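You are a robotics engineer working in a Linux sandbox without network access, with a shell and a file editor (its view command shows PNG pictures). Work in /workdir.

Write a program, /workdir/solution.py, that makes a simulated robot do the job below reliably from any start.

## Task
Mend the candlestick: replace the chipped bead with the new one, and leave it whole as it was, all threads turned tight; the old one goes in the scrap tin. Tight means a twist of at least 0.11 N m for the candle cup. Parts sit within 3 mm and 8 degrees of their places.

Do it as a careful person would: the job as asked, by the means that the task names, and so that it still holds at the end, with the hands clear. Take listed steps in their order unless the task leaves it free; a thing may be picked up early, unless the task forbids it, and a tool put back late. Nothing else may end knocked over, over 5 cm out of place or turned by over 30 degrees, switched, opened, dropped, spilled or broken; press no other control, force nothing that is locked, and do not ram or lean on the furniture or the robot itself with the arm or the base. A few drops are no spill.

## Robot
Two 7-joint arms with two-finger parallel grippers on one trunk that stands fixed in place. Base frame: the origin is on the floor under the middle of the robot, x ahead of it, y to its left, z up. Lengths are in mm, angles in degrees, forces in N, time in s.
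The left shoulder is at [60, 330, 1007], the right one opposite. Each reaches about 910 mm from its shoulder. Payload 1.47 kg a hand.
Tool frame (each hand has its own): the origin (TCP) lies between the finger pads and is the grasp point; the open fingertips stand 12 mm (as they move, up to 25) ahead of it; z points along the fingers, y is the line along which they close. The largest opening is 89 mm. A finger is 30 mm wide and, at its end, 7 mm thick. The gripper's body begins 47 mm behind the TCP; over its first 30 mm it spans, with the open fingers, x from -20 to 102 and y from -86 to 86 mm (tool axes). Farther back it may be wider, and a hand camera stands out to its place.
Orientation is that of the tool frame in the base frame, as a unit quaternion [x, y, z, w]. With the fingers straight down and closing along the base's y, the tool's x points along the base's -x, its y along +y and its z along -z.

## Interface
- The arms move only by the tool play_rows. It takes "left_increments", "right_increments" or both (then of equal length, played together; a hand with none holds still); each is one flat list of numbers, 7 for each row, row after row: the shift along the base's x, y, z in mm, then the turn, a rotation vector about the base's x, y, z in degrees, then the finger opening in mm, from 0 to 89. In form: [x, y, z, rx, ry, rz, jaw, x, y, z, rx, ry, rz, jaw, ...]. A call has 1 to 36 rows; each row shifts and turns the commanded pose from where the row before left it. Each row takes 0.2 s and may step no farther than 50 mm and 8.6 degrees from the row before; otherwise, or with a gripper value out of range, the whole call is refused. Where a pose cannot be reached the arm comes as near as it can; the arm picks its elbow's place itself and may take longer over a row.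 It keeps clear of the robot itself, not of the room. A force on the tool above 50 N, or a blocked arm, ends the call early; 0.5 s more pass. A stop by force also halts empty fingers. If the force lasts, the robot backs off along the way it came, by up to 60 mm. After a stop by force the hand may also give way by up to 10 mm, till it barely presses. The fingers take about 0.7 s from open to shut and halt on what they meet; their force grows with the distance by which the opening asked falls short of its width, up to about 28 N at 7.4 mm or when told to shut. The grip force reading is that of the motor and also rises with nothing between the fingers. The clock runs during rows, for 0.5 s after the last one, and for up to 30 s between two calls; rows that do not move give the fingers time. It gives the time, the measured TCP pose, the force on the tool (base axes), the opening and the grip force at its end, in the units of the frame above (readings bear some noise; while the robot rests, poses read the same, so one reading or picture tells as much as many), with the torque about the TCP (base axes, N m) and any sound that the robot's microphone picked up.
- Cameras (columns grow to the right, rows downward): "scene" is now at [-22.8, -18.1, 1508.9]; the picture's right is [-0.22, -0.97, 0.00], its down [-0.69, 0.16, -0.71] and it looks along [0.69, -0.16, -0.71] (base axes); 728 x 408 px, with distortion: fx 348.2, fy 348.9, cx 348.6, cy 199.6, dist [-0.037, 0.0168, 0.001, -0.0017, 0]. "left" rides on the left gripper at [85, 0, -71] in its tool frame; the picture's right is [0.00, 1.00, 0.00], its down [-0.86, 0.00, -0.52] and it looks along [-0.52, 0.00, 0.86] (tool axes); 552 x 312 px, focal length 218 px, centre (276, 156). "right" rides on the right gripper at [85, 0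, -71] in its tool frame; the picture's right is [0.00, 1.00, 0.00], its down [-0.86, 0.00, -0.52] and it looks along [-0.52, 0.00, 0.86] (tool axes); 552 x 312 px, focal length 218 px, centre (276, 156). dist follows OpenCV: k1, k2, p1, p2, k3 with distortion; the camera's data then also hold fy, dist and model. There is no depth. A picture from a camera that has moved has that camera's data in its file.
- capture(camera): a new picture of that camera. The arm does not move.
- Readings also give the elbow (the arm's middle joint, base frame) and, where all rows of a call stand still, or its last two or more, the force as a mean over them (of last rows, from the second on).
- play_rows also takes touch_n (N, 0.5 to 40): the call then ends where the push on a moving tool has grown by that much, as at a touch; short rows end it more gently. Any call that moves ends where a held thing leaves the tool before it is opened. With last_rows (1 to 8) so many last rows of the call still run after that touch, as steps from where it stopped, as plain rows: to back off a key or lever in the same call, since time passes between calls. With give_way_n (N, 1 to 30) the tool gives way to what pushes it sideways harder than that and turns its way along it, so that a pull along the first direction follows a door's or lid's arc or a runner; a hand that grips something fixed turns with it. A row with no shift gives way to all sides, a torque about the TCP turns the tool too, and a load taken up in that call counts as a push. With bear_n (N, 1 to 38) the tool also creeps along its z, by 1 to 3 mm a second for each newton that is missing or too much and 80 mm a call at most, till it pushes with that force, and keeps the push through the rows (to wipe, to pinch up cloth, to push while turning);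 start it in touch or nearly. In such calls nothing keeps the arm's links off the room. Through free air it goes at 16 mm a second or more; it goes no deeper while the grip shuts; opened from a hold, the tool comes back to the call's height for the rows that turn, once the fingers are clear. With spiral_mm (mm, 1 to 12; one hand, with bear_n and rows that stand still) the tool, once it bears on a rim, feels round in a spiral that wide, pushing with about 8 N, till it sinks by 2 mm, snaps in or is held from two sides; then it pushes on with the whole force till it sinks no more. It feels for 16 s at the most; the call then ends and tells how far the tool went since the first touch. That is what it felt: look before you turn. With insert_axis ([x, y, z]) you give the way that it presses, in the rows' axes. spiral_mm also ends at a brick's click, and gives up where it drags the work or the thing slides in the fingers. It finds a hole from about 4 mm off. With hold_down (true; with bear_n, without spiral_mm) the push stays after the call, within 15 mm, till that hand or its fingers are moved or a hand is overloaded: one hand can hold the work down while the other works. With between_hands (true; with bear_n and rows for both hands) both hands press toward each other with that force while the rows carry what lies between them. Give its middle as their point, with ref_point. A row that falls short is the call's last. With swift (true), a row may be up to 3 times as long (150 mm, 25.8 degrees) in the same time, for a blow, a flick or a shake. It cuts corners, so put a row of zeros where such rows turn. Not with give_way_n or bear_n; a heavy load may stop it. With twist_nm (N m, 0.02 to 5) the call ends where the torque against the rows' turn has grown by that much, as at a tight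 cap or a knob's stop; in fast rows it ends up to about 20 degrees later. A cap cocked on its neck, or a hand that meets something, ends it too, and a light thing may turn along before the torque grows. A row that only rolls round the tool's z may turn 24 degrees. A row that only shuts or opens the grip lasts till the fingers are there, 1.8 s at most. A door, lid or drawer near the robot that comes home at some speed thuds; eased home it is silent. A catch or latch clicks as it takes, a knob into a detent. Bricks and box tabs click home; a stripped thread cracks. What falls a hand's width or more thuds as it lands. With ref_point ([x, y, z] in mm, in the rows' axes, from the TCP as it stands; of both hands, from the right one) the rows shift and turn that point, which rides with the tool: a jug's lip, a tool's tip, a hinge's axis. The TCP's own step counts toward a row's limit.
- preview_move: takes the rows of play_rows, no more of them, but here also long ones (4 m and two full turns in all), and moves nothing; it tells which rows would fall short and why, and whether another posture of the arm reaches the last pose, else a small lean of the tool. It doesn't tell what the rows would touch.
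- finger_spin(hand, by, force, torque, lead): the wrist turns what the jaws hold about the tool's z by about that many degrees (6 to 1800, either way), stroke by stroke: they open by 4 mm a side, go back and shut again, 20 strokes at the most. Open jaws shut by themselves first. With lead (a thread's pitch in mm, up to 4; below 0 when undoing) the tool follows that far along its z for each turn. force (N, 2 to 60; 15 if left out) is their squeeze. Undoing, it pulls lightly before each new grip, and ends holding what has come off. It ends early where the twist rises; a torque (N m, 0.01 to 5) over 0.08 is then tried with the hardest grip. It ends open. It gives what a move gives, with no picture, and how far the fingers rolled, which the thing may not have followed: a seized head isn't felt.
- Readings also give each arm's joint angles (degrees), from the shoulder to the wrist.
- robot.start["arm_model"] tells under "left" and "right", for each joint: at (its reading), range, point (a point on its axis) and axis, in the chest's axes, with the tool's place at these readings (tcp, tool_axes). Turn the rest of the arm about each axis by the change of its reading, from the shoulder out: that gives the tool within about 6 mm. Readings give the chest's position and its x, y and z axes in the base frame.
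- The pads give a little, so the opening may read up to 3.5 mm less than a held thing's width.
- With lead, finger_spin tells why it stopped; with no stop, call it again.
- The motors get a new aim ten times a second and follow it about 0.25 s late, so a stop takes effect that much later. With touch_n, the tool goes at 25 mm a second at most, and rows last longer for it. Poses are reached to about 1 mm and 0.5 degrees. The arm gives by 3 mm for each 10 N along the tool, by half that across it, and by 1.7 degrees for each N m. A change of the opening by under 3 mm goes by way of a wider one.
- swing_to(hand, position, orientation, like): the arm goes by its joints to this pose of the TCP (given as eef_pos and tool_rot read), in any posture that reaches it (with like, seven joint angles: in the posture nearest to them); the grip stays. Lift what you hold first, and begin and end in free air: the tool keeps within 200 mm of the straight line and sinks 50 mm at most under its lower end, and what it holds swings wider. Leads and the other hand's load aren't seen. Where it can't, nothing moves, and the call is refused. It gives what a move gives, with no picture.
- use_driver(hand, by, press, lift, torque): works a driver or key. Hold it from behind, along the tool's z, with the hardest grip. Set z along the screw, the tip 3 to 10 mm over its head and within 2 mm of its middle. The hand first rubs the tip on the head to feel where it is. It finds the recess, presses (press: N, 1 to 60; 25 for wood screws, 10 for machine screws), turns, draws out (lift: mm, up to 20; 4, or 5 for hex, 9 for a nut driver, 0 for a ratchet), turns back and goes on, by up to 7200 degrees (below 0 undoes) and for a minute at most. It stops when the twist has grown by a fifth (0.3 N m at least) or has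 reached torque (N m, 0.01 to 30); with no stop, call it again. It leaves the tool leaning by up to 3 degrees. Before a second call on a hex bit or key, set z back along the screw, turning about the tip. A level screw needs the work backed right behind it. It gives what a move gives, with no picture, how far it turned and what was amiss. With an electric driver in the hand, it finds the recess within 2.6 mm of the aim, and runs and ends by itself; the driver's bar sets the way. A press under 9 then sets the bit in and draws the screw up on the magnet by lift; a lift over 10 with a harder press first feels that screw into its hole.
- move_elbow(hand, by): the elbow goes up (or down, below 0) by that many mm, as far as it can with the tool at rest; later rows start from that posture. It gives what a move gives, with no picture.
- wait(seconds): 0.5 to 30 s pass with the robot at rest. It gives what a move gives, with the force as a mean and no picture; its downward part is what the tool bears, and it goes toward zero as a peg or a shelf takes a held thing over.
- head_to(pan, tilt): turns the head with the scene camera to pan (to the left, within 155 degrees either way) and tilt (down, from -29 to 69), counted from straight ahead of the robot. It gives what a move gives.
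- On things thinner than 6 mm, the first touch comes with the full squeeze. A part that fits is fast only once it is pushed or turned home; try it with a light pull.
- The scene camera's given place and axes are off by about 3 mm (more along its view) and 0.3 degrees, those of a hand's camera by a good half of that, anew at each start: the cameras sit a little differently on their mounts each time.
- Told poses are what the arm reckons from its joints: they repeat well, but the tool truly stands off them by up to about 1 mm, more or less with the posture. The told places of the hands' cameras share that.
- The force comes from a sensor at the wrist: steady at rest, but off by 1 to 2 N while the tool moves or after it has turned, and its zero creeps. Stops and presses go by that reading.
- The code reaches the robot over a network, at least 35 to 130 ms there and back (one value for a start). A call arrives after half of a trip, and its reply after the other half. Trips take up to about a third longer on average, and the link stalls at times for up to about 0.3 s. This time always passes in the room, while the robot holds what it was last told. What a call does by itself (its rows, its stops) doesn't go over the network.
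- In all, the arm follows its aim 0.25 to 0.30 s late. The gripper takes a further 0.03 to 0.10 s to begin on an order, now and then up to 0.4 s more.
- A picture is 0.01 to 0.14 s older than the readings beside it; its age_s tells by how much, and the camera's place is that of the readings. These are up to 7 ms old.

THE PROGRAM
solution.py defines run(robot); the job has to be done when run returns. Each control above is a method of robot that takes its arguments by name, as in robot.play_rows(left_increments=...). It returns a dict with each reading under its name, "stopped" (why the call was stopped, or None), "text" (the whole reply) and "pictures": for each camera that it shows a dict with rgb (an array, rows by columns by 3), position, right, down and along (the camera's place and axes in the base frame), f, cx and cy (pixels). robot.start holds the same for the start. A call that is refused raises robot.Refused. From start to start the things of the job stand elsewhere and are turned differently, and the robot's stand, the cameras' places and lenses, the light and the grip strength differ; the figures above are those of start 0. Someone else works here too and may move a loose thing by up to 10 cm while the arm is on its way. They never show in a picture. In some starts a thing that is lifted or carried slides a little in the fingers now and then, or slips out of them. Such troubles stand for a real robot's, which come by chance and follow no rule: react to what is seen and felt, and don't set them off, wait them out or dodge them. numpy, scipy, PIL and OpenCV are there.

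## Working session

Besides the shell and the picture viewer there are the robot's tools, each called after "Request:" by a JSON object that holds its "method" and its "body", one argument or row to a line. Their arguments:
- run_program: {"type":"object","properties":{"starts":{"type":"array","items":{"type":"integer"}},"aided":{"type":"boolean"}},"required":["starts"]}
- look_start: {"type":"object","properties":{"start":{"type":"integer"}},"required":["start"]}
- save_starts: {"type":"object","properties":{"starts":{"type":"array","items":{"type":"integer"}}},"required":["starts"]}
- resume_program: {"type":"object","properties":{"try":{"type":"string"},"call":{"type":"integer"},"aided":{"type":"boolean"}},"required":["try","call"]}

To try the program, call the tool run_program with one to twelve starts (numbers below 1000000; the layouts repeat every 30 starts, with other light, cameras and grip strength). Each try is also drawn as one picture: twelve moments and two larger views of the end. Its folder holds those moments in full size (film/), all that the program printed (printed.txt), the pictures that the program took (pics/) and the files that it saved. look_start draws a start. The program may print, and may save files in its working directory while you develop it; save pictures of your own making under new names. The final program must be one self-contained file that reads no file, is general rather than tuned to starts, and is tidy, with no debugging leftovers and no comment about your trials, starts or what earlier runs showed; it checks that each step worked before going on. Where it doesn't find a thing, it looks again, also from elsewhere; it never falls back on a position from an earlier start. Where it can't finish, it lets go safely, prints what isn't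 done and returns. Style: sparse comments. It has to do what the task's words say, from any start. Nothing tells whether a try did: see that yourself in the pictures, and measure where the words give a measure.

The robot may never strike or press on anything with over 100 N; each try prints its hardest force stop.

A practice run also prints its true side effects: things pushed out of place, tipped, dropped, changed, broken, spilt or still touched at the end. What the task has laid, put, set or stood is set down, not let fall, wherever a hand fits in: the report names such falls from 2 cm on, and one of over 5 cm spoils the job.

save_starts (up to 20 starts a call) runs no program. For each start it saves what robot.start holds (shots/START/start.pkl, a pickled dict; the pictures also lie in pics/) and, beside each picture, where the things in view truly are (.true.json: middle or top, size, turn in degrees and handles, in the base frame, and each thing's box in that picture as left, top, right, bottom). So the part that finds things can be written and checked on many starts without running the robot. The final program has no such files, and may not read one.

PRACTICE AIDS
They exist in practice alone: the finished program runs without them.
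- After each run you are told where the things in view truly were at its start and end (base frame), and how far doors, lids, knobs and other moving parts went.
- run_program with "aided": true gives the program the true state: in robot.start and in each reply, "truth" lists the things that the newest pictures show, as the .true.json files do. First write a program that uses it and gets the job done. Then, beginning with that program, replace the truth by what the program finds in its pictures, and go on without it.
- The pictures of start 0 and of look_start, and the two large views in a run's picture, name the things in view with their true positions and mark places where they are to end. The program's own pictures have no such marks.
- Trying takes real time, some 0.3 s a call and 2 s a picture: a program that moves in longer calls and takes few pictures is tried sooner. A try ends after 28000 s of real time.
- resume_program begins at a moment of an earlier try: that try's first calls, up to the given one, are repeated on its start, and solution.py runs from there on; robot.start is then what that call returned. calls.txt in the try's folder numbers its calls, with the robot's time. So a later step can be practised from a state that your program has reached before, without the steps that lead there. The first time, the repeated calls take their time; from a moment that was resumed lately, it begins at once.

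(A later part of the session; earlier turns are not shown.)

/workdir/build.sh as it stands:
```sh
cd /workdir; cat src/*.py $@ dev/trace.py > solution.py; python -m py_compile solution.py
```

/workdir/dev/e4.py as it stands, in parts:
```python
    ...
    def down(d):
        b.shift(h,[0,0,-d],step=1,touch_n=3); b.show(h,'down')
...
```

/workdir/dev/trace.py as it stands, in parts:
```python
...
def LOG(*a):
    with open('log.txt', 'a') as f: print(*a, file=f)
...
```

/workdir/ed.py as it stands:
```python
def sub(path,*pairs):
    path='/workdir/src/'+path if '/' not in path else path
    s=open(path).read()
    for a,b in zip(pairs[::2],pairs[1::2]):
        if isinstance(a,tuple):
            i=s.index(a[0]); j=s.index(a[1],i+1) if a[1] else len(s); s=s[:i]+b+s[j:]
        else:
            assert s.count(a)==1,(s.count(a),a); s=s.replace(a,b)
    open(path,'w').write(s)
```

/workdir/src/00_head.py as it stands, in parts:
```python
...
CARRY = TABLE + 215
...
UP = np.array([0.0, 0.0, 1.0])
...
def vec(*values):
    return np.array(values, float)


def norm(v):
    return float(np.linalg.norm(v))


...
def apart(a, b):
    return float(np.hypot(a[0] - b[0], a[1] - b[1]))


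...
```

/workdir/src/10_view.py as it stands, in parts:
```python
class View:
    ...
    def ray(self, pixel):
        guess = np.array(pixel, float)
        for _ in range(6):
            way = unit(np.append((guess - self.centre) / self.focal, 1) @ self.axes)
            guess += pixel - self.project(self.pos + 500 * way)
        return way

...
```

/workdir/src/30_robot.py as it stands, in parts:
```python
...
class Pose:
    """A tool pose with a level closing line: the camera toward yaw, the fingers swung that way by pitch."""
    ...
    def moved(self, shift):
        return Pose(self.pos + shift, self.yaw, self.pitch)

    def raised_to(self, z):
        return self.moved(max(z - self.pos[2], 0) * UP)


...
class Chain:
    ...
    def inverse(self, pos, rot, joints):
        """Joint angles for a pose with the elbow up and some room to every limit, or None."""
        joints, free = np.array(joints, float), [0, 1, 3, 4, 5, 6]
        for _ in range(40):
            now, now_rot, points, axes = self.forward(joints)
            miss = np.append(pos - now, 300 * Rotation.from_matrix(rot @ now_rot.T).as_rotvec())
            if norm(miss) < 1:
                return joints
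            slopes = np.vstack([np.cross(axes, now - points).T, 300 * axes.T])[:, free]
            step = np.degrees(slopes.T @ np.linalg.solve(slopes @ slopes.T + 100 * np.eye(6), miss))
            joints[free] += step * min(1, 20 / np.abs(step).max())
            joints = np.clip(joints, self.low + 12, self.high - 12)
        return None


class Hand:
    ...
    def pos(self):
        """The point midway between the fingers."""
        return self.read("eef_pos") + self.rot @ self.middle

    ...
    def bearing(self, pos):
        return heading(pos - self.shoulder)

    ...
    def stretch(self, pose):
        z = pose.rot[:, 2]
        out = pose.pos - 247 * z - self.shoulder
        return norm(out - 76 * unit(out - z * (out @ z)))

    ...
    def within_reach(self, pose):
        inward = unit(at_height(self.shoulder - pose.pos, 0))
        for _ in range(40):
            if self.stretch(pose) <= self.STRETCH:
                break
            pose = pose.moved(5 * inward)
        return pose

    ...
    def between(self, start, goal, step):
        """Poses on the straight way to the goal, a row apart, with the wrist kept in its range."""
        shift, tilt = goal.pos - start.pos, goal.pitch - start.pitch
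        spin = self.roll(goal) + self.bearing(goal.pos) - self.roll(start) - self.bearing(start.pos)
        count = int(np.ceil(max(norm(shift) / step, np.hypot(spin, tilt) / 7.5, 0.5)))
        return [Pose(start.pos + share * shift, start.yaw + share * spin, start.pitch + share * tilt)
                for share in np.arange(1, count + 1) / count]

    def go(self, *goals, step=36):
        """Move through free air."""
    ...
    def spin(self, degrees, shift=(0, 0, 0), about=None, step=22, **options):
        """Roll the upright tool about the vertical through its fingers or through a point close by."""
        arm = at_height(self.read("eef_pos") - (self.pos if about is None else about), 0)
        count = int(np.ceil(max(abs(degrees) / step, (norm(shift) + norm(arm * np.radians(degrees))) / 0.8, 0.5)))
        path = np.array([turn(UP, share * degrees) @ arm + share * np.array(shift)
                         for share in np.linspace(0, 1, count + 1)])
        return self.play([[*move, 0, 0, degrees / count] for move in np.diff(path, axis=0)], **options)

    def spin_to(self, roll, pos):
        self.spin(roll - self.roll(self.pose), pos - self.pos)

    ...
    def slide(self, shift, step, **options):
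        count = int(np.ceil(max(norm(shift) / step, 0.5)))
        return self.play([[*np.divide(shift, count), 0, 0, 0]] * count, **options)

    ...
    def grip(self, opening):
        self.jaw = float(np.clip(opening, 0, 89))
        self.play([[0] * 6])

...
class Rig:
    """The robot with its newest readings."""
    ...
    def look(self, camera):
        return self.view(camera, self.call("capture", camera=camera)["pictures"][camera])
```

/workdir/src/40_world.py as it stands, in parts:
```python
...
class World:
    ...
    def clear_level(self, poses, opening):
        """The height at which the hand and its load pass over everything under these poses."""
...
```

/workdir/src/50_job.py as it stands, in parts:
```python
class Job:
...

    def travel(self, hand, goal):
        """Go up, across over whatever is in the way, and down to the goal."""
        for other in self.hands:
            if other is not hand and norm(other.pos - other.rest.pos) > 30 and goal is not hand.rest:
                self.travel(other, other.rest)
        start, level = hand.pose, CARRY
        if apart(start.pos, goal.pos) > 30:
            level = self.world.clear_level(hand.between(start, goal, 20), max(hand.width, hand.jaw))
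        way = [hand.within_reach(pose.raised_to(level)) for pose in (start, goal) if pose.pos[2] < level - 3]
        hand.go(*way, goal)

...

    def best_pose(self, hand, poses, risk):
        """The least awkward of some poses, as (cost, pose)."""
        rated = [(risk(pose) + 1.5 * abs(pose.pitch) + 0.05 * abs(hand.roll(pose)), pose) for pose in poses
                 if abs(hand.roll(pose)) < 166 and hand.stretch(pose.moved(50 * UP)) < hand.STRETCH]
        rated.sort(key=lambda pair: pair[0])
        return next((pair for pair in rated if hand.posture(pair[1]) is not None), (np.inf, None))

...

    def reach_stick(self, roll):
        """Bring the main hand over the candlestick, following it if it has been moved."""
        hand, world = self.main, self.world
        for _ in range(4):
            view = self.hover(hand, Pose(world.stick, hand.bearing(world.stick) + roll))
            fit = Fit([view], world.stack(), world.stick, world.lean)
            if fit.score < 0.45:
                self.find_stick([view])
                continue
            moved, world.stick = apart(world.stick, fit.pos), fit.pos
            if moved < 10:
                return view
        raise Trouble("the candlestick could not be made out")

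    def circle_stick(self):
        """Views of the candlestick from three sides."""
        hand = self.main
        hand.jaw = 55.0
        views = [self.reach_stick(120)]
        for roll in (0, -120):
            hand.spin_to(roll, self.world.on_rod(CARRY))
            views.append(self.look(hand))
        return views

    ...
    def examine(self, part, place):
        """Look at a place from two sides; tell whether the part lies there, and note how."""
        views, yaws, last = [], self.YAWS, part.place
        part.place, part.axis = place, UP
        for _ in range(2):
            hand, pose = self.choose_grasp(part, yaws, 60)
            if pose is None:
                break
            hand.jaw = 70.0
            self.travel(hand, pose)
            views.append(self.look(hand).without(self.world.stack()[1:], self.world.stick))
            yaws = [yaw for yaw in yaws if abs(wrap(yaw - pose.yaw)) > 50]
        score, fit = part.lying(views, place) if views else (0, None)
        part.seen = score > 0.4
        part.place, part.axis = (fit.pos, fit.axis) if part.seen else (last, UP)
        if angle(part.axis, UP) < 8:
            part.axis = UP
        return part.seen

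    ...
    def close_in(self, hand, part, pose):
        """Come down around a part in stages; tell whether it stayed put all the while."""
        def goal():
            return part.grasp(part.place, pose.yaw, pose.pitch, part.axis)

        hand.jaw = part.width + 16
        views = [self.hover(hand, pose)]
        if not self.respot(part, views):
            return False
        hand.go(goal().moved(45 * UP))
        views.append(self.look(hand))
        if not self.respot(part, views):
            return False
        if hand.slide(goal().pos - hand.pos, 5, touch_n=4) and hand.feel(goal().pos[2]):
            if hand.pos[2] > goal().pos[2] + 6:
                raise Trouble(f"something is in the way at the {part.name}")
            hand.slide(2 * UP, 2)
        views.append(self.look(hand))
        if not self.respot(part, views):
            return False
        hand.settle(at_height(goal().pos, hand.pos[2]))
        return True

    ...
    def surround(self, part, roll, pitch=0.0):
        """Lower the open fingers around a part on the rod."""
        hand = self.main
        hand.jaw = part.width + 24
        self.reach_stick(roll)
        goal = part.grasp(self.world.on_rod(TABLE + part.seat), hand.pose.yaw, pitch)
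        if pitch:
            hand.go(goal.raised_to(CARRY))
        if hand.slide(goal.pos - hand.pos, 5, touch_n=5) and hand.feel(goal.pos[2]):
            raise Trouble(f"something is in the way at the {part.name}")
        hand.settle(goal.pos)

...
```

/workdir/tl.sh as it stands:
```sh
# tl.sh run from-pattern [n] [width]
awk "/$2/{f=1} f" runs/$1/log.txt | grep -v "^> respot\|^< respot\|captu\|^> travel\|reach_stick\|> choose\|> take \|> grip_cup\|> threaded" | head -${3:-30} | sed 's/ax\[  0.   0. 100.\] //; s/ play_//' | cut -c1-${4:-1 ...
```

```bash
cd /workdir && cat > /tmp/e.py <<'EOF'
from ed import sub
sub('50_job.py',
('    def travel(self', '    def best_pose'), '''    def travel(self, hand, goal, jaw=None):
        """Go up, then across over whatever is in the way while the fingers take their opening, and down."""
        for other in self.hands:
            if other is not hand and norm(other.pos - other.rest.pos) > 30 and goal is not hand.rest:
                self.travel(other, other.rest)
        start, level = hand.pose, CARRY
        if apart(start.pos, goal.pos) > 30:
            level = self.world.clear_level(hand.between(start, goal, 20), max(hand.width, jaw or 0))
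        if start.pos[2] < level - 5:
            hand.go(start.raised_to(min(start.pos[2] + 50, level)), hand.within_reach(start.raised_to(level)))
        hand.jaw = jaw or hand.jaw
        hand.go(*[hand.within_reach(goal.raised_to(level))] * int(goal.pos[2] < level - 5), goal)

    def hover(self, hand, pose, jaw=None):
        self.travel(hand, hand.within_reach(pose.raised_to(CARRY)), jaw)
        return self.look(hand)

''',
'def reach_stick(self, roll):', 'def reach_stick(self, roll, jaw=None):',
'hand.bearing(world.stick) + roll))\n            fit', 'hand.bearing(world.stick) + roll), jaw)\n            fit',
'''        hand.jaw = 55.0
        views = [self.reach_stick(120)]''', '''        views = [self.reach_stick(120, 55)]''',
'''            hand.jaw = 70.0
            self.travel(hand, pose)''', '''            self.travel(hand, pose, 70)''',
'''        hand.jaw = part.width + 16
        views = [self.hover(hand, pose)]''', '''        views = [self.hover(hand, pose, part.width + 16)]''',
'''        hand.jaw = part.width + 24
        self.reach_stick(roll)''', '''        self.reach_stick(roll, part.width + 24)''')
sub('30_robot.py',
'''        return [Pose(start.pos + share * shift, start.yaw + share * spin, start.pitch + share * tilt)
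                for share in np.arange(1, count + 1) / count]''',
'''        return [self.within_reach(Pose(start.pos + share * shift, start.yaw + share * spin, start.pitch + share * tilt))
                for share in np.arange(1, count) / count] + [goal]''',
'''        for _ in range(40):
            if self.stretch(pose) <= self.STRETCH:
                break
            pose = pose.moved(5 * inward)
        return pose''', '''        for _ in range(6):
            pose = pose.moved(max(self.stretch(pose) - self.STRETCH, 0) * inward)
        return pose''')
EOF
python /tmp/e.py 2>&1 || (cp /tmp/e.py ./_e.py && python _e.py); sh build.sh
```

```text
(no output)
```

Request:
{"method": "run_program", "body": {
  "starts": [7,0,21,29],
  "aided": true
}}

```text
start 7: the program ran to its end; ended at 375 s after 203 calls; force stops 0; side effects: none; picture: runs/016_start7/film.png
truly, at the start (base frame, mm): candlestick foot middle [543.0, 32.0, 839.0], turned -70.0 degrees; large blue bead middle [543.0, 32.0, 801.0], turned -70.0 degrees; large yellow bead middle [543.0, 32.0, 823.0], turned -70.0 degrees; large red bead middle [543.0, 32.0, 843.0], turned -70.0 degrees; large yellow bead middle [543.0, 32.0, 863.0], turned -70.0 degrees; new bead middle [536.0, 162.0, 775.0], turned -104.0 degrees; brass drip dish middle [543.0, 32.0, 907.0], turned -70.0 degrees; candle cup middle [543.0, 32.0, 929.0], turned -70.0 degrees; chipped bead middle [543.0, 32.0, 885.0], turned -70.0 degrees; stick scrap top [520.0, -124.0, 764.0], turned -69.0 degrees; scrap tin middle [520.0, -124.0, 774.0], turned -69.0 degrees; spare bead tray middle [473.0, 274.0, 766.0], turned -71.0 degrees
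truly, at the end (base frame, mm): candlestick foot middle [543.0, 31.0, 839.0], turned -71.0 degrees; large blue bead middle [543.0, 31.0, 801.0], turned -70.0 degrees; large yellow bead middle [543.0, 31.0, 823.0], turned -70.0 degrees; large red bead middle [543.0, 31.0, 843.0], turned -70.0 degrees; large yellow bead middle [543.0, 31.0, 863.0], turned -66.0 degrees; new bead middle [543.0, 32.0, 885.0], turned -5.0 degrees; brass drip dish middle [543.0, 31.0, 907.0], turned 79.0 degrees; candle cup middle [543.0, 31.0, 929.0], turned 122.0 degrees; chipped bead middle [522.0, -128.0, 779.0], turned -87.0 degrees; stick scrap top [520.0, -124.0, 764.0], turned -69.0 degrees; spare bead tray middle [473.0, 274.0, 766.0], turned -71.0 degrees; candlestick leaflet middle [517.0, 595.0, 893.0], turned -90.0 degrees; small flowered vase middle [699.0, 303.0, 789.0], turned -150.0 degrees; glue tube cap middle [678.0, 341.0, 770.0], turned -49.0 degrees; round medallion blank middle [670.0, -255.0, 762.0], turned -90.0 degrees; scrap tin middle [520.0, -124.0, 774.0], turned -69.0 degrees
truly, parts that move: tape measure rewind button slides from 0 (shut) to 1 (open) mm: -0 at the start, -0 to -0 on the way, -0 at the end

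start 0: the program ran to its end; ended at 379 s after 195 calls; force stops 0; side effects: none; picture: runs/016_start0/film.png
truly, at the start (base frame, mm): candlestick foot middle [691.0, -62.0, 839.0], turned -129.0 degrees; large blue bead middle [691.0, -62.0, 801.0], turned -129.0 degrees; large yellow bead middle [691.0, -62.0, 823.0], turned -129.0 degrees; large red bead middle [691.0, -62.0, 843.0], turned -129.0 degrees; large yellow bead middle [691.0, -62.0, 863.0], turned -129.0 degrees; new bead middle [701.0, 72.0, 775.0], turned 107.0 degrees; brass drip dish middle [691.0, -62.0, 907.0], turned -129.0 degrees; candle cup middle [691.0, -62.0, 929.0], turned -129.0 degrees; chipped bead middle [691.0, -62.0, 885.0], turned -129.0 degrees; stick scrap top [648.0, -217.0, 764.0], turned -88.0 degrees
truly, at the end (base frame, mm): candlestick foot middle [691.0, -63.0, 839.0], turned -129.0 degrees; large blue bead middle [691.0, -63.0, 801.0], turned -128.0 degrees; large yellow bead middle [691.0, -63.0, 823.0], turned -128.0 degrees; large red bead middle [691.0, -63.0, 843.0], turned -128.0 degrees; large yellow bead middle [691.0, -63.0, 863.0], turned -123.0 degrees; new bead middle [690.0, -63.0, 885.0], turned -102.0 degrees; brass drip dish middle [692.0, -62.0, 907.0], turned -150.0 degrees; candle cup middle [691.0, -63.0, 929.0], turned 59.0 degrees; chipped bead middle [657.0, -220.0, 779.0], turned -136.0 degrees; stick scrap top [648.0, -217.0, 764.0], turned -88.0 degrees; candlestick leaflet middle [664.0, 460.0, 893.0], turned -88.0 degrees; scrap tin middle [648.0, -217.0, 774.0], turned -88.0 degrees; spare bead tray middle [661.0, 174.0, 766.0], turned -90.0 degrees
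truly, parts that move: kitchen scale tare button slides from 0 (shut) to 2 (open) mm: -0 at the start, -0 to -0 on the way, -0 at the end; packing drawer slides from 0 (shut) to 320 (open) mm: 0 at the start, 0 to 0 on the way, 0 at the end; tape measure rewind button slides from 0 (shut) to 1 (open) mm: -0 at the start, -0 to -0 on the way, -0 at the end

start 21: the program ran to its end; ended at 380 s after 200 calls; force stops 0; side effects: none; picture: runs/016_start21/film.png
truly, at the start (base frame, mm): candlestick foot middle [608.0, 234.0, 839.0], turned -97.0 degrees; large blue bead middle [608.0, 234.0, 801.0], turned -97.0 degrees; large yellow bead middle [608.0, 234.0, 823.0], turned -97.0 degrees; large red bead middle [608.0, 234.0, 843.0], turned -97.0 degrees; large yellow bead middle [608.0, 234.0, 863.0], turned -97.0 degrees; new bead middle [508.0, 341.0, 781.0], turned 89.0 degrees; brass drip dish middle [608.0, 234.0, 907.0], turned -97.0 degrees; candle cup middle [608.0, 234.0, 929.0], turned -97.0 degrees; chipped bead middle [608.0, 234.0, 885.0], turned -97.0 degrees; stick scrap top [519.0, -33.0, 764.0], turned -102.0 degrees; spare bead tray middle [540.0, 370.0, 766.0], turned -90.0 degrees; scrap tin middle [519.0, -33.0, 774.0], turned -102.0 degrees
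truly, at the end (base frame, mm): candlestick foot middle [608.0, 233.0, 839.0], turned -97.0 degrees; large blue bead middle [608.0, 233.0, 801.0], turned -96.0 degrees; large yellow bead middle [608.0, 233.0, 823.0], turned -96.0 degrees; large red bead middle [608.0, 233.0, 843.0], turned -96.0 degrees; large yellow bead middle [608.0, 233.0, 863.0], turned -96.0 degrees; new bead middle [607.0, 233.0, 885.0], turned -122.0 degrees; brass drip dish middle [607.0, 233.0, 907.0], turned -87.0 degrees; candle cup middle [608.0, 233.0, 929.0], turned 105.0 degrees; chipped bead middle [520.0, -34.0, 779.0], turned -129.0 degrees; stick scrap top [519.0, -33.0, 764.0], turned -102.0 degrees; spare bead tray middle [540.0, 370.0, 766.0], turned -90.0 degrees; long beading needle middle [751.0, 414.0, 826.0], turned -153.0 degrees; long beading needle middle [752.0, 413.0, 827.0], turned -152.0 degrees; long beading needle middle [755.0, 412.0, 827.0], turned -153.0 degrees; kitchen scale tare button middle [729.0, -375.0, 779.0], slid to -0.0 (shut 0.0, open 2.0); small flowered vase middle [749.0, 403.0, 789.0], turned -150.0 degrees
truly, parts that move: kitchen scale tare button slides from 0 (shut) to 2 (open) mm: -0 at the start, -0 to -0 on the way, -0 at the end; tape measure rewind button slides from 0 (shut) to 1 (open) mm: -0 at the start, -0 to -0 on the way, -0 at the end; packing drawer slides from 0 (shut) to 320 (open) mm: 0 at the start, 0 to 0 on the way, 0 at the end

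start 29: the program ran to its end; ended at 381 s after 201 calls; force stops 0; side effects: none; picture: runs/016_start29/film.png
truly, at the start (base frame, mm): candlestick foot middle [673.0, -76.0, 839.0], turned -27.0 degrees; large blue bead middle [673.0, -76.0, 801.0], turned -27.0 degrees; large yellow bead middle [673.0, -76.0, 823.0], turned -27.0 degrees; large red bead middle [673.0, -76.0, 843.0], turned -27.0 degrees; large yellow bead middle [673.0, -76.0, 863.0], turned -27.0 degrees; new bead middle [452.0, 182.0, 775.0], turned 30.0 degrees; brass drip dish middle [673.0, -76.0, 907.0], turned -27.0 degrees; candle cup middle [673.0, -76.0, 929.0], turned -27.0 degrees; chipped bead middle [673.0, -76.0, 885.0], turned -27.0 degrees; stick scrap top [522.0, -230.0, 764.0], turned -114.0 degrees; scrap tin middle [522.0, -230.0, 774.0], turned -114.0 degrees; spare bead tray middle [546.0, 167.0, 766.0], turned -87.0 degrees
truly, at the end (base frame, mm): candlestick foot middle [673.0, -74.0, 839.0], turned -28.0 degrees; large blue bead middle [673.0, -74.0, 801.0], turned -28.0 degrees; large yellow bead middle [673.0, -74.0, 823.0], turned -28.0 degrees; large red bead middle [673.0, -74.0, 843.0], turned -28.0 degrees; large yellow bead middle [673.0, -74.0, 863.0], turned -28.0 degrees; new bead middle [672.0, -74.0, 885.0], turned 42.0 degrees; brass drip dish middle [674.0, -74.0, 907.0], turned 77.0 degrees; candle cup middle [673.0, -74.0, 929.0], turned 174.0 degrees; chipped bead middle [519.0, -233.0, 779.0], turned -42.0 degrees; stick scrap top [522.0, -230.0, 764.0], turned -114.0 degrees; candlestick leaflet middle [565.0, 503.0, 893.0], turned -92.0 degrees; scrap tin middle [522.0, -230.0, 774.0], turned -114.0 degrees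; spare bead tray middle [546.0, 167.0, 766.0], turned -87.0 degrees; round medallion blank middle [720.0, -355.0, 762.0], turned -90.0 degrees; polished cabochon stone middle [725.0, -270.0, 765.0], turned -90.0 degrees
truly, parts that move: tape measure rewind button slides from 0 (shut) to 1 (open) mm: -0 at the start, -0 to -0 on the way, -0 at the end; packing drawer slides from 0 (shut) to 320 (open) mm: 0 at the start, 0 to 0 on the way, 0 at the end
```

```bash
cd /workdir && sh tl.sh 016_start7 "> start_cup" 90 220; for r in 0 21 29; do echo == $r; grep "twist=0.19\|twist=0.15" runs/016_start$r/log.txt | cut -c1-330; tail -5 runs/016_start$r/log.txt | grep fit; done
```

```text
> start_cup
> find_rod candle cup 150
149 255.7 l n6 d[-13.3 8.6 179.7 -0. ] j0 -> [636.8 -42.6 975.7] [-30.4 0. 0.1] F[-0.3 -0.1 -0.4] T0.0 w26.5 <cup 637 -42 959 18 1>
150 260.3 l n20 d[-95.3 73.2 -0.7 148.5] j0 -> [541.7 31.3 974.5] [118. 0.1 -0.1] F[-1.2 0.0 -1.9] T0.0 w26.5 <cup 542 31 959 166 1>
   fit 1 Fit([541.6  30.6 760. ] ax[  0.2  -0.1 100. ] s0.86) 
152 261.9 l n4 d[ 0.4 -0.4 -17.7 0. ] j0 -> [542.0 30.8 957.6] [117.9 0.2 0. ] F[-1.2 -0.2 -1.4] T0.0 w26.5 <cup 542 31 942 166 1>
153 264.0 l n9 d[ 0. 0. -10. 0.] j0 touch=4 -> [541.9 31.1 950.8] [117.9 0.2 -0.3] F[-1.3 0.7 0.3] T0.0 w26.5 !TOUCH 7 <cup 542 31 935 166 0>
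154 268.7 l n20 d[ -0.6 -0.3 0. -300. ] j0 bear_=5 twist=0.15 -> [541.8 31.1 950.1] [178.1 0.5 -0.1] F[-3.5 2.3 5.3] T0.01 w26.5 <cup 542 31 934 -134 0>
155 269.8 l n7 d[0. 0. 7. 0.] j0 touch=3.0 -> [541.8 31.1 950.1] [178.1 0.3 -0.1] F[0.0 0.1 0.6] T-0.01 w25.9 !TOUCH 2
156 271.0 l n7 d[0. 0. 7. 0.] j0 touch=3.0 -> [541.8 31.1 950.1] [178.2 0.3 -0.1] F[0.5 0.3 -0.1] T0.01 w25.9 !TOUCH 3
< threaded True cpu 0.0
157 272.1 l n1 d[0. 0. 0. 0.] j36 -> [540.9 30.0 949.9] [178.2 0.3 -0.1] F[0.1 0.1 0.1] T-0.01 w35.9
> tighten
> surround candle cup 150
158 273.1 l n2 d[0. 0. 25.1 0. ] j36 -> [541.6 30.8 974.9] [178.2 0.2 0.3] F[0.0 0.2 0.0] T-0.01 w35.9
159 281.0 l n36 d[ 0.4 -0.2 0.1 270. ] j50 -> [542.3 30.7 975.3] [88.2 0.2 -0.2] F[1.9 0.4 1.6] T-0.01 w50.0
160 282.4 l n4 d[-0.1 0.2 0. 30. ] j50 -> [542.0 31.3 974.9] [118.3 -0.2 -0.3] F[1.2 0.2 1.0] T0.0 w50.0
   fit 1 Fit([541.4  30.6 760. ] ax[  0.2  -0.1 100. ] s0.79) 
162 284.5 l n6 d[ 0.1 -0.7 -29.9 0. ] j50 touch=5 -> [541.9 30.7 944.9] [118.3 -0.2 -0.1] F[0.0 0.0 0.1] T-0.01 w50.0
163 285.9 l n4 d[0.2 -0.2 3.1 -0.2] j50 -> [541.9 30.8 948.7] [117.7 -0.1 -0.4] F[0.0 0.1 -0.1] T-0.01 w50.0
164 287.2 l n1 d[0. 0. 0. 0.] j0 -> [542.1 30.9 948.6] [117.7 -0.1 -0.2] F[0.8 0.4 -0.1] T0.0 w25.9
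165 291.8 l n20 d[ -0.4 0.2 0. -300. ] j0 bear_=7 twist=0.1 -> [542.4 31.2 947.4] [178.2 0.1 -0.1] F[-2.1 1.2 5.8] T0.0 w25.9 <cup 542 31 933 -74 0>
166 293.3 l n1 d[0. 0. 0. 0.] j36 -> [542.4 31.2 947.4] [178.2 -0. -0.1] F[-1.3 -0.3 -1.3] T0.0 w35.9
167 296.7 l n14 d[-0.3 -0.7 0.6 300. ] j36 -> [540.9 30.4 942.5] [117.9 0.1 -0.2] F[-0.1 -0.1 -0.1] T-0.01 w35.9
168 297.9 l n1 d[0. 0. 0. 0.] j0 -> [542.3 30.9 942.9] [117.9 0.1 -0.2] F[2.5 0.4 0.0] T0.01 w25.9 <foot 542 31 839 -70 0>
169 302.6 l n20 d[ -0.4 0.2 0. -300. ] j0 bear_=7 twist=0.1 -> [542.3 31.1 941.8] [178.1 0.1 -0.1] F[0.7 2.6 5.9] T0.0 w25.9 <new 542 30 885 -91 0> <cup 542 31 932 -14 0>
170 304.1 l n1 d[0. 0. 0. 0.] j36 -> [542.3 31.1 941.7] [178.1 0.1 -0.1] F[-1.3 -0.3 -1.1] T0.0 w35.9
171 307.5 l n14 d[-0.2 -0.6 6.3 300.1] j36 -> [540.3 29.8 944.4] [118.2 0.1 -0.1] F[0.1 0.0 0.0] T-0.01 w35.9 <new 542 31 885 -82 0> <dish 542 30 907 9 0>
172 308.8 l n1 d[0. 0. 0. 0.] j0 -> [542.0 30.5 944.6] [118.2 0.1 -0.2] F[3.2 0.0 0.5] T-0.01 w25.9 <cup 542 31 932 -15 0>
173 313.4 l n20 d[ -0.4 0.2 0. -300. ] j0 bear_=7 twist=0.1 -> [542.4 30.7 943.6] [178.4 0.2 -0. ] F[-0.4 1.9 6.3] T0.01 w25.9 <cup 542 31 931 45 0>
174 314.9 l n1 d[0. 0. 0. 0.] j36 -> [542.4 30.8 943.4] [178.5 0.2 -0. ] F[-1.2 -0.2 -1.2] T0.01 w35.9
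175 318.3 l n14 d[-0.3 -0.3 4.6 299.6] j36 -> [540.2 29.6 942.8] [118. 0. -0.2] F[0.2 0.1 -0.3] T-0.01 w35.9 <new 542 31 885 -80 0> <dish 542 31 907 39 0>
176 319.4 l n1 d[0. 0. 0. 0.] j0 -> [542.0 30.8 943.3] [118. -0. -0.3] F[3.2 0.3 -0.1] T-0.01 w25.9 <new 542 30 885 -80 0> <dish 541 31 907 39 0> <cup 542 31 932 45 0>
177 324.1 l n20 d[ -0.4 0.2 0. -300. ] j0 bear_=7 twist=0.1 -> [541.9 30.8 942.4] [178.2 0.3 -0. ] F[1.2 1.0 5.0] T0.02 w25.9 <cup 542 31 931 105 0>
178 325.6 l n1 d[0. 0. 0. 0.] j36 -> [541.8 30.8 942.3] [178.1 0.3 -0. ] F[-1.2 -0.2 -1.3] T0.0 w35.9
179 329.2 l n14 d[ 0.3 -0.3 5.7 300.1] j36 -> [539.6 29.4 942.0] [118. -0.2 -0.4] F[0.2 0.2 0.0] T-0.01 w35.9 <new 542 31 885 -59 0> <dish 541 31 907 169 0>
180 330.2 l n1 d[0. 0. 0. 0.] j0 -> [541.2 31.2 942.7] [118.2 -0.2 -0.4] F[3.4 0.5 -0.1] T0.0 w25.9 <new 541 31 885 -59 0> <dish 541 31 908 169 0>
181 334.9 l n20 d[ -0.4 0.2 0. -300. ] j0 bear_=7 twist=0.1 -> [541.7 30.6 941.5] [177.9 0.2 -0. ] F[0.1 1.7 5.7] T0.02 w25.9 <new 542 31 885 -59 0> <dish 541 31 907 169 0> <cup 542 31 930 165 0>
182 336.3 l n1 d[0. 0. 0. 0.] j36 -> [541.7 30.7 941.6] [177.9 0.2 -0. ] F[-1.4 -0.4 -1.3] T0.0 w35.9
183 339.8 l n14 d[ 0.4 -0.2 6.4 300.2] j36 -> [539.8 29.9 943.4] [118.2 0. 0. ] F[0.0 0.0 -0.3] T-0.01 w35.9 <new 542 32 885 -23 0> <dish 541 31 907 -48 0>
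184 340.8 l n1 d[0. 0. 0. 0.] j0 -> [541.7 30.9 943.7] [118.2 0. 0. ] F[3.1 0.2 -0.2] T0.01 w25.9 <dish 541 31 907 -47 0> <cup 542 31 930 164 0>
185 345.5 l n20 d[ -0.4 0.2 0. -300. ] j0 bear_=7 twist=0.1 -> [541.5 30.7 942.6] [178.4 0.2 -0. ] F[0.1 2.6 6.9] T0.01 w25.9 <new 542 31 885 -23 0> <dish 541 31 907 -48 0> <cup 542 31 929 -135 0>
186 346.9 l n1 d[0. 0. 0. 0.] j36 -> [541.5 30.8 942.5] [178.5 0.2 -0. ] F[-1.2 -0.5 -1.3] T0.01 w35.9 <new 542 32 885 -23 0>
187 350.4 l n14 d[ 0.6 -0.3 5.5 299.6] j36 -> [540.5 30.0 942.4] [117.6 0. -0.2] F[0.3 0.0 -0.3] T-0.01 w35.9 <new 542 32 885 -4 0> <dish 542 31 907 81 0>
188 351.5 l n1 d[0. 0. 0. 0.] j0 -> [541.6 30.8 942.8] [117.6 -0. -0.3] F[2.8 0.1 -0.1] T0.01 w25.9 <cup 542 31 929 -136 0>
189 353.6 l n20 d[ -0.4 0.2 0. -300. ] j0 bear_=7 twist=0.1 -> [541.9 30.8 942.5] [38.2 -0.1 -0.1] F[1.7 0.7 1.2] T0.02 w25.9 !stopped in row 6 (left hand): the torque grew by the amount asked; the commanded pose is now 
190 354.6 l n1 d[0. 0. 0. 0.] j36 -> [541.8 30.8 942.5] [38.2 -0.1 -0.1] F[1.1 0.1 1.0] T-0.02 w35.9
191 356.9 l n8 d[-0.1 -0.9 5.5 -30. ] j36 -> [541.4 29.8 948.1] [8.1 -0.1 -0.1] F[1.4 0.2 1.0] T-0.02 w35.9
192 357.9 l n1 d[0. 0. 0. 0.] j0 -> [541.6 30.8 947.9] [8.3 -0.1 -0. ] F[0.5 2.7 0.9] T-0.03 w25.9
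193 361.9 l n27 d[-0.5 0.3 0. -80. ] j0 bear_=9 twist=0.19 -> [542.5 31.2 947.8] [-14.6 -0.3 0.2] F[0.7 1.7 1.2] T-0.11 w25.9 !stopped in row 9 (left hand): the torque grew by the amount asked; the commanded pose is now 
194 363.0 l n1 d[0. 0. 0. 0.] j36 -> [542.5 31.1 947.9] [-14.6 -0.3 0.2] F[1.2 0.2 1.0] T0.0 w36.5
> inspect
> circle_stick
195 364.0 l n2 d[-0. -0. 27.1 -0. ] j36 -> [542.8 31.6 975.5] [-14.6 -0.3 0.2] F[1.3 0.2 0.7] T-0.02 w36.5
196 367.5 l n14 d[-1. -1. -0.5 102.7] j55 -> [541.3 29.7 974.7] [88.5 -0.1 -0.4] F[0.4 0.1 0.4] T-0.02 w55.1
   fit 1 Fit([542.   30.7 760. ] ax[  0.2  -0.1 100. ] s0.96) 
198 369.5 l n6 d[ 0.8 0.3 0.3 -120.5] j55 -> [541.6 29.9 975.9] [-32.5 -0.1 0. ] F[1.4 0.4 0.7] T-0.01 w55.1
200 371.6 l n6 d[ 0.5 0.9 -0.9 -119.4] j55 -> [543.1 31.6 973.9] [-151.8 0.1 -0.3] F[-0.6 -0.2 -0.4] T0.0 w55.1
< circle_stick [view view view] cpu 0.3
   fit 3 Fit([542.2  30.2 929. ] ax[  1.1  -0.1 100. ] s0.47) 
202 374.6 l n10 d[-53.5 298.4 163. 61.8] j55 -> [488.9 329.0 1137.6] [-89.8 -0. 0.3] F[0.4 -0.1 0.3] T-0.01 w55.1
== 0
146 267.1 play_ r n20 d[ 0.5 -1. 0. -300. ] j0 bear_=5 twist=0.15 -> [691.1 -63.8 949.5] [-127.1 0.1 0.2] F[0.4 2.3 3.8] T0.0 w26.8 <dish 692 -62 907 -129 0> <cup 691 -63 934 170 0>
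185 362.1 play_ r n27 d[ 0.3 0.1 0. -80. ] j0 bear_=9 twist=0.19 -> [691.6 -63.0 948.0] [33.4 -0.6 -0.1] F[1.0 2.8 2.1] T-0.15 w26.8 !stopped in row 12 (right hand): the torque grew by the amount asked; the commanded pose is now the measured one <new 690 -63 885 -102 0> <cup 691 -63 929 59 0>
   fit 3 Fit([691.6 -63.1 928.7] ax[  0.3  -1.4 100. ] s0.31) 
== 21
151 260.0 play_ l n20 d[ -0.4 0.6 0. -300. ] j0 bear_=5 twist=0.15 -> [608.3 234.1 949.2] [-160. -0. 0.2] F[-1.8 1.3 6.0] T0.0 w26.2 <cup 607 234 934 -151 0>
190 367.3 play_ l n27 d[-0.5 0.1 0. -80. ] j0 bear_=9 twist=0.19 -> [609.4 232.3 940.9] [-30.4 -0.6 -0.1] F[2.1 -1.0 -1.3] T-0.08 w25.9 !stopped in row 21 (left hand): the torque grew by the amount asked; the commanded pose is now the measured one <foot 608 233 839 -97 0> <dish 607 233 907 -87 0> <cup 608 233 929 105 0>
   fit 3 Fit([607.5 232.2 929.4] ax[  0.5  -0.4 100. ] s0.43) 
== 29
152 271.9 play_ r n20 d[ 1.1 -0.4 0. -300. ] j0 bear_=5 twist=0.15 -> [672.6 -76.5 948.4] [-127.2 0.3 0.2] F[-2.1 -2.0 4.2] T0.02 w26.1 <cup 673 -76 934 -83 0>
191 365.8 play_ r n27 d[ 0. 0. 0. -80.] j0 bear_=9 twist=0.19 -> [673.2 -74.1 946.5] [38.6 -0.4 -0.3] F[-2.3 0.7 1.3] T-0.11 w26.1 !stopped in row 9 (right hand): the torque grew by the amount asked; the commanded pose is now the measured one <dish 674 -74 907 77 0> <cup 673 -74 929 174 0>
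   fit 3 Fit([672.8 -73.9 927.5] ax[  1.4  -1.  100. ] s0.42) 
```

View /workdir/runs/016_start7/film.png

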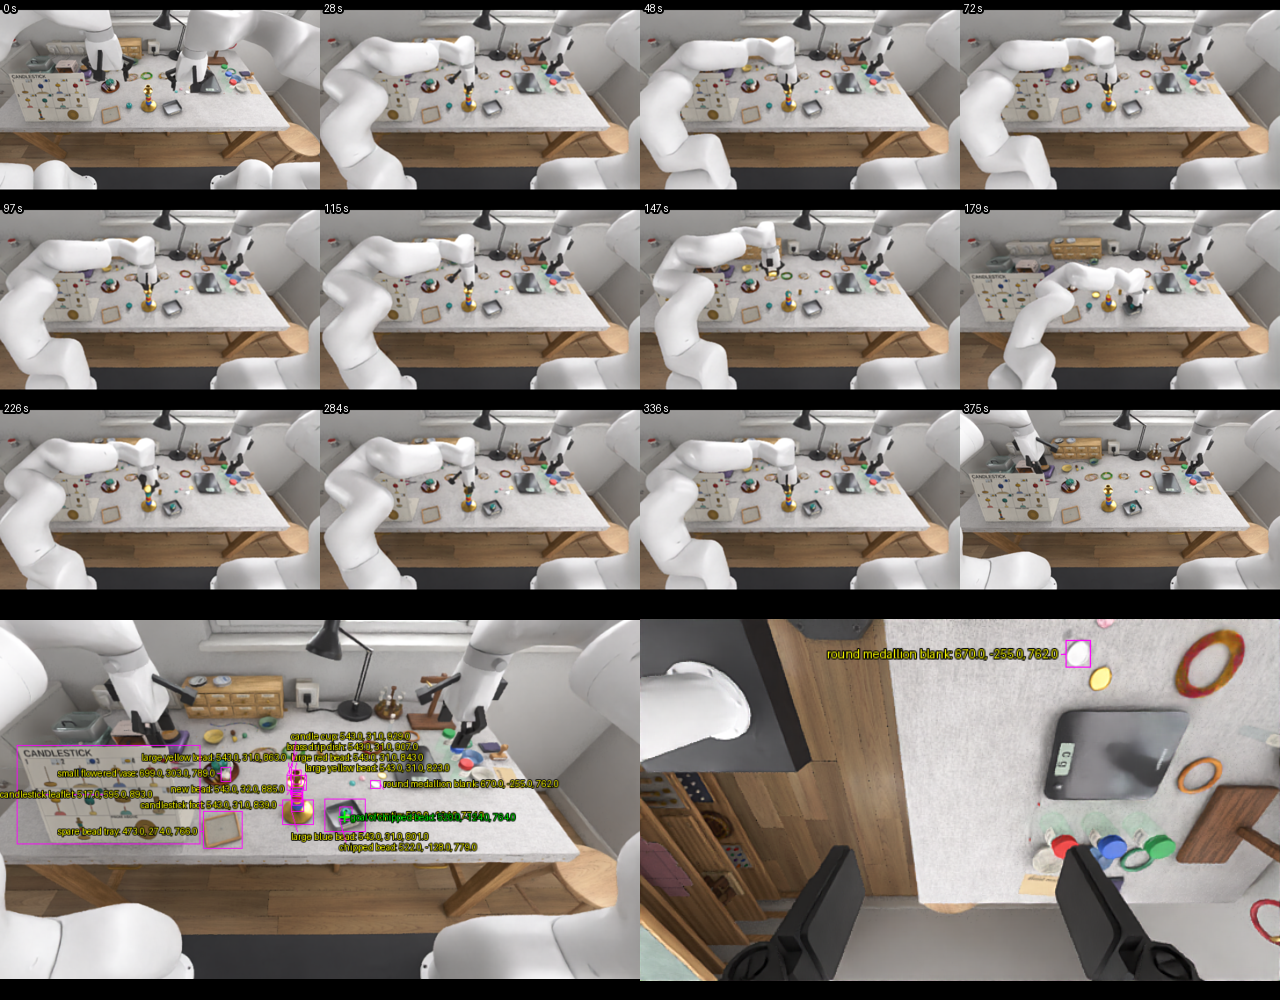

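```bash
cd /workdir; sed -n 184,196p runs/016_start7/calls.txt | cut -c1-150
```

```text
184 340.8 s play_rows
185 345.5 s play_rows
186 346.9 s play_rows
187 350.4 s play_rows
188 351.5 s play_rows
189 353.6 s play_rows
190 354.6 s play_rows
191 356.9 s play_rows
192 357.9 s play_rows
193 361.9 s play_rows
194 363.0 s play_rows
195 364.0 s play_rows
196 367.5 s play_rows
```

```bash
cd /workdir && cat dev/e9.py; cat env.py; sed -n 1,71p dev/tools.py | cut -c1-170
```

```text
def run(robot):
    rig=Rig(robot); h=rig.hands['left']; h.jaw=0; yaw=h.pose.yaw
    c=vec(541.4,30.7,949)
    for off in ((0,0),(0,1.8),(-1.8,0),(0,-1.6)):
        for name,k in (('plain',dict(touch_n=9)),('give',dict(give_way_n=1,touch_n=9))):
            LOG('--',off,name)
            h.go(Pose(c+[*off,0],yaw))
            h.slide(-10*UP,1.2,touch_n=2.5)
            if h.pos[2]<945:
                h.slide((901-h.pos[2])*UP,3,**k)
            h.slide((950-h.pos[2])*UP,8)
import glob
for f in sorted(glob.glob('/workdir/src/*.py'))+['/workdir/dev/tools.py']: exec(compile(open(f).read(),f,'exec'))
import pickle,glob,json,sys,time
np.set_printoptions(precision=2,suppress=True,linewidth=200)
def draw(view,shape,pos,axis=UP,sc=4,margin=12,size=None):
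    rot=axes_about(axis); pts,n,col=outline(view,shape,pos,rot)
    allp=view.project(pos+np.vstack([revolve(p) for _,p in shape])@rot.T)
    H,W=view.open.shape
    x0,y0=np.clip(allp.min(0)-margin,0,[W-20,H-20]).astype(int); x1,y1=np.clip(allp.max(0)+margin,20,[W,H]).astype(int)
    if size: sc=size/max(x1-x0,y1-y0)
    im=np.clip(view.rgb*190*(0.7+0.3*view.open[...,None])+(1-view.open[...,None])*[30,0,30],0,255).astype(np.uint8)[y0:y1,x0:x1,::-1]
    im=cv2.resize(im,None,fx=sc,fy=sc,interpolation=cv2.INTER_CUBIC)
    if len(pts):
        px=view.project(pos+pts@rot.T)
        o,f=find_edges(view,px,n,col,2.5)
        for p,e,ff in zip(px,px+o[:,None]*n,f):
            a=tuple(np.round((p-[x0,y0]+.5)*sc-.5).astype(int)); b=tuple(np.round((e-[x0,y0]+.5)*sc-.5).astype(int))
            if ff: cv2.line(im,a,b,(255,0,0),1)
            cv2.circle(im,a,1,(0,0,255) if ff else (0,0,0),-1)
    return np.ascontiguousarray(im[::-1,::-1]) if W==552 else im
def sheet(ims,cols,labels=None,out='v/m.png'):
    H=max(i.shape[0] for i in ims);W=max(i.shape[1] for i in ims)
    ims=[cv2.copyMakeBorder(i,0,H-i.shape[0],0,W-i.shape[1],0) for i in ims]
    for i,l in zip(ims,labels or []): cv2.putText(i,str(l),(2,12),0,0.42,(0,0,0),3); cv2.putText(i,str(l),(2,12),0,0.42,(0,255,255),1)
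    while len(ims)%cols: ims.append(np.zeros_like(ims[0]))
    cv2.imwrite(out,np.vstack([np.hstack(ims[i:i+cols]) for i in range(0,len(ims),cols)]))
def bodies_of(d,model=None):
    out=[]
    for h in SIDES:
        p=np.array(d[h+'_eef_pos']);R=Rotation.from_quat(d[h+'_tool_rot']).as_matrix()
        out+=[(h,i,p+box(*b)@R.T) for i,b in enumerate(hand_boxes(d[h+'_grip_width']))]
        c=Chain((model or d['arm_model'])[h],np.array(d['chest position']),d['chest axes'])
        P=c.forward(np.array(d[h+'_joint angles']))[2]; cube=box(*[(-60,60)]*3)
        J=[P[1],P[3],P[5],p-250*R[:,2]]
        out+=[(h,99,np.vstack([a+cube,b+cube])) for a,b in zip(J,J[1:])]
    return out
def mkview(d,c,model=None): return View(d['pictures'][c],[b for h,i,b in bodies_of(d,model) if h!=c or i<6])
def start(s):
    d=pickle.load(open(f'/workdir/shots/{s}/start.pkl','rb')); T={}
    for c in ('scene','left','right'):
        for t in json.load(open(f'/workdir/shots/{s}/pics/000_{c}.true.json'))['things']: T[t['name']]=t
    return d,[mkview(d,c) for c in ('scene','left','right')],T

def shots(run):
    """views saved by the tracer"""
    out={}
    st=pickle.load(open(f'{run}/start.pkl','rb'))
    for f in sorted(glob.glob(f'{run}/p[0-9]*.pkl')):
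        d=pickle.load(open(f,'rb')); d['pictures']={d['camera']:d['pic']}
        out[int(f.split('/p')[-1][:-4])]=d; d['view']=lambda d=d: mkview(d,d['camera'],st['arm_model'])
    return out
def truth(d,name):
    for t in d.get('truth') or []:
        if t['name']==name: return t
def world_of(run,upto=999):
    D=shots(run); d=pickle.load(open(run+'/start.pkl','rb')); w=World()
    vs=[mkview(d,c) for c in ('scene','left','right')]+[D[k]['view']() for k in D if k<=upto]
    for v in vs[:4]: w.bench.add(v)
    w.bench.find_edge()
    for v in vs[4:]: w.bench.add(v)
    T={t['name']:t for x in [d]+[D[k] for k in D if k<=upto] for t in x.get('truth') or []}
    w.stick=at_height(T['candlestick foot']['centre'],760); w.tin=at_height(T['scrap tin']['centre'],760); w.tin_yaw=T['scrap tin']['yaw']
    for p,n in zip(w.parts,('chipped bead','new bead','brass drip dish','candle cup')):
        if n in T and T[n]['centre'][2]<800: p.place=vec(*T[n]['centre'])
    w.fitted=[p for p,n in zip(w.parts,('chipped bead','new bead','brass drip dish','candle cup')) if n in T and abs(T[n]['centre'][2]-760-p.seat)<7]
    return w,vs
def mapim(w,sc=2):
    k,o=w.heights()
    im=cv2.applyColorMap(np.clip(o,0,255).astype(np.uint8),cv2.COLORMAP_JET); im[o==0]=0; im[k>0]=255
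    im[GRID[...,0]<w.bench.edge]=60
    for y in (330,-330): im[np.abs(grid_distance((60,y))-700)<1.5]=(255,0,255)
    for p,c in w.free_spots(w.dish): im[cell_of(p)]=(0,255,0)
    return cv2.resize(np.ascontiguousarray(im[::-1,::-1][50:260,50:400]),None,fx=sc,fy=sc,interpolation=0)
```

```bash
cd /workdir && cat > dev/e10.py <<'EOF'
def run(robot):
    rig=Rig(robot); h=rig.hands['left']; h.jaw=0
    c=vec(541.9,30.9,948)
    def regrip(roll):
        h.grip(36); h.slide(c-h.pos,3); h.spin_to(roll,c); h.grip(0)
    for i in range(3):
        regrip(150)
        if h.spin(-300,-0.83*UP,step=15,twist_nm=0.08): break
    for t in (0.19,0.19,0.19,0.17,0.17,0.3,0.4,0.5,0.7):
        LOG('--',t)
        regrip(40)
        h.slide(-3*UP,1.5)
        h.spin(-80,step=3,twist_nm=t)
EOF
sh build.sh dev/e10.py
```

```text
(no output)
```

Request:
{"method": "resume_program", "body": {
  "try": "016_start7",
  "call": 184,
  "aided": true
}}

```text
start 7: the program ran to its end; ended at 435 s after 64 calls; force stops 0; side effects: stick cup is still touched; picture: runs/017_start7/film.png
truly, at the start (base frame, mm): candlestick foot middle [543.0, 32.0, 839.0], turned -70.0 degrees; large blue bead middle [543.0, 32.0, 801.0], turned -70.0 degrees; large yellow bead middle [543.0, 32.0, 823.0], turned -70.0 degrees; large red bead middle [543.0, 32.0, 843.0], turned -70.0 degrees; large yellow bead middle [543.0, 32.0, 863.0], turned -70.0 degrees; new bead middle [536.0, 162.0, 775.0], turned -104.0 degrees; brass drip dish middle [543.0, 32.0, 907.0], turned -70.0 degrees; candle cup middle [543.0, 32.0, 929.0], turned -70.0 degrees; chipped bead middle [543.0, 32.0, 885.0], turned -70.0 degrees; stick scrap top [520.0, -124.0, 764.0], turned -69.0 degrees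; scrap tin middle [520.0, -124.0, 774.0], turned -69.0 degrees; spare bead tray middle [473.0, 274.0, 766.0], turned -71.0 degrees
truly, at the end (base frame, mm): candlestick foot middle [540.0, 32.0, 839.0], turned -74.0 degrees; large blue bead middle [540.0, 32.0, 801.0], turned -74.0 degrees; large yellow bead middle [540.0, 32.0, 823.0], turned -74.0 degrees; large red bead middle [540.0, 32.0, 843.0], turned -74.0 degrees; large yellow bead middle [541.0, 32.0, 863.0], turned -72.0 degrees; new bead middle [540.0, 33.0, 885.0], turned -29.0 degrees; brass drip dish middle [540.0, 32.0, 907.0], turned -53.0 degrees; candle cup middle [540.0, 32.0, 929.0], turned 60.0 degrees; chipped bead middle [522.0, -128.0, 779.0], turned -87.0 degrees; stick scrap top [520.0, -124.0, 764.0], turned -69.0 degrees; scrap tin middle [520.0, -124.0, 774.0], turned -69.0 degrees; polished cabochon stone middle [675.0, -170.0, 765.0], turned -90.0 degrees; spare bead tray middle [473.0, 274.0, 766.0], turned -71.0 degrees; polished cabochon stone middle [700.0, -210.0, 765.0], turned -90.0 degrees; small flowered vase middle [699.0, 303.0, 789.0], turned -150.0 degrees; green and gold bead strand middle [853.0, 53.0, 764.0]
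truly, parts that move: tape measure rewind button slides from 0 (shut) to 1 (open) mm: -0 at the start, -0 to -0 on the way, -0 at the end
```

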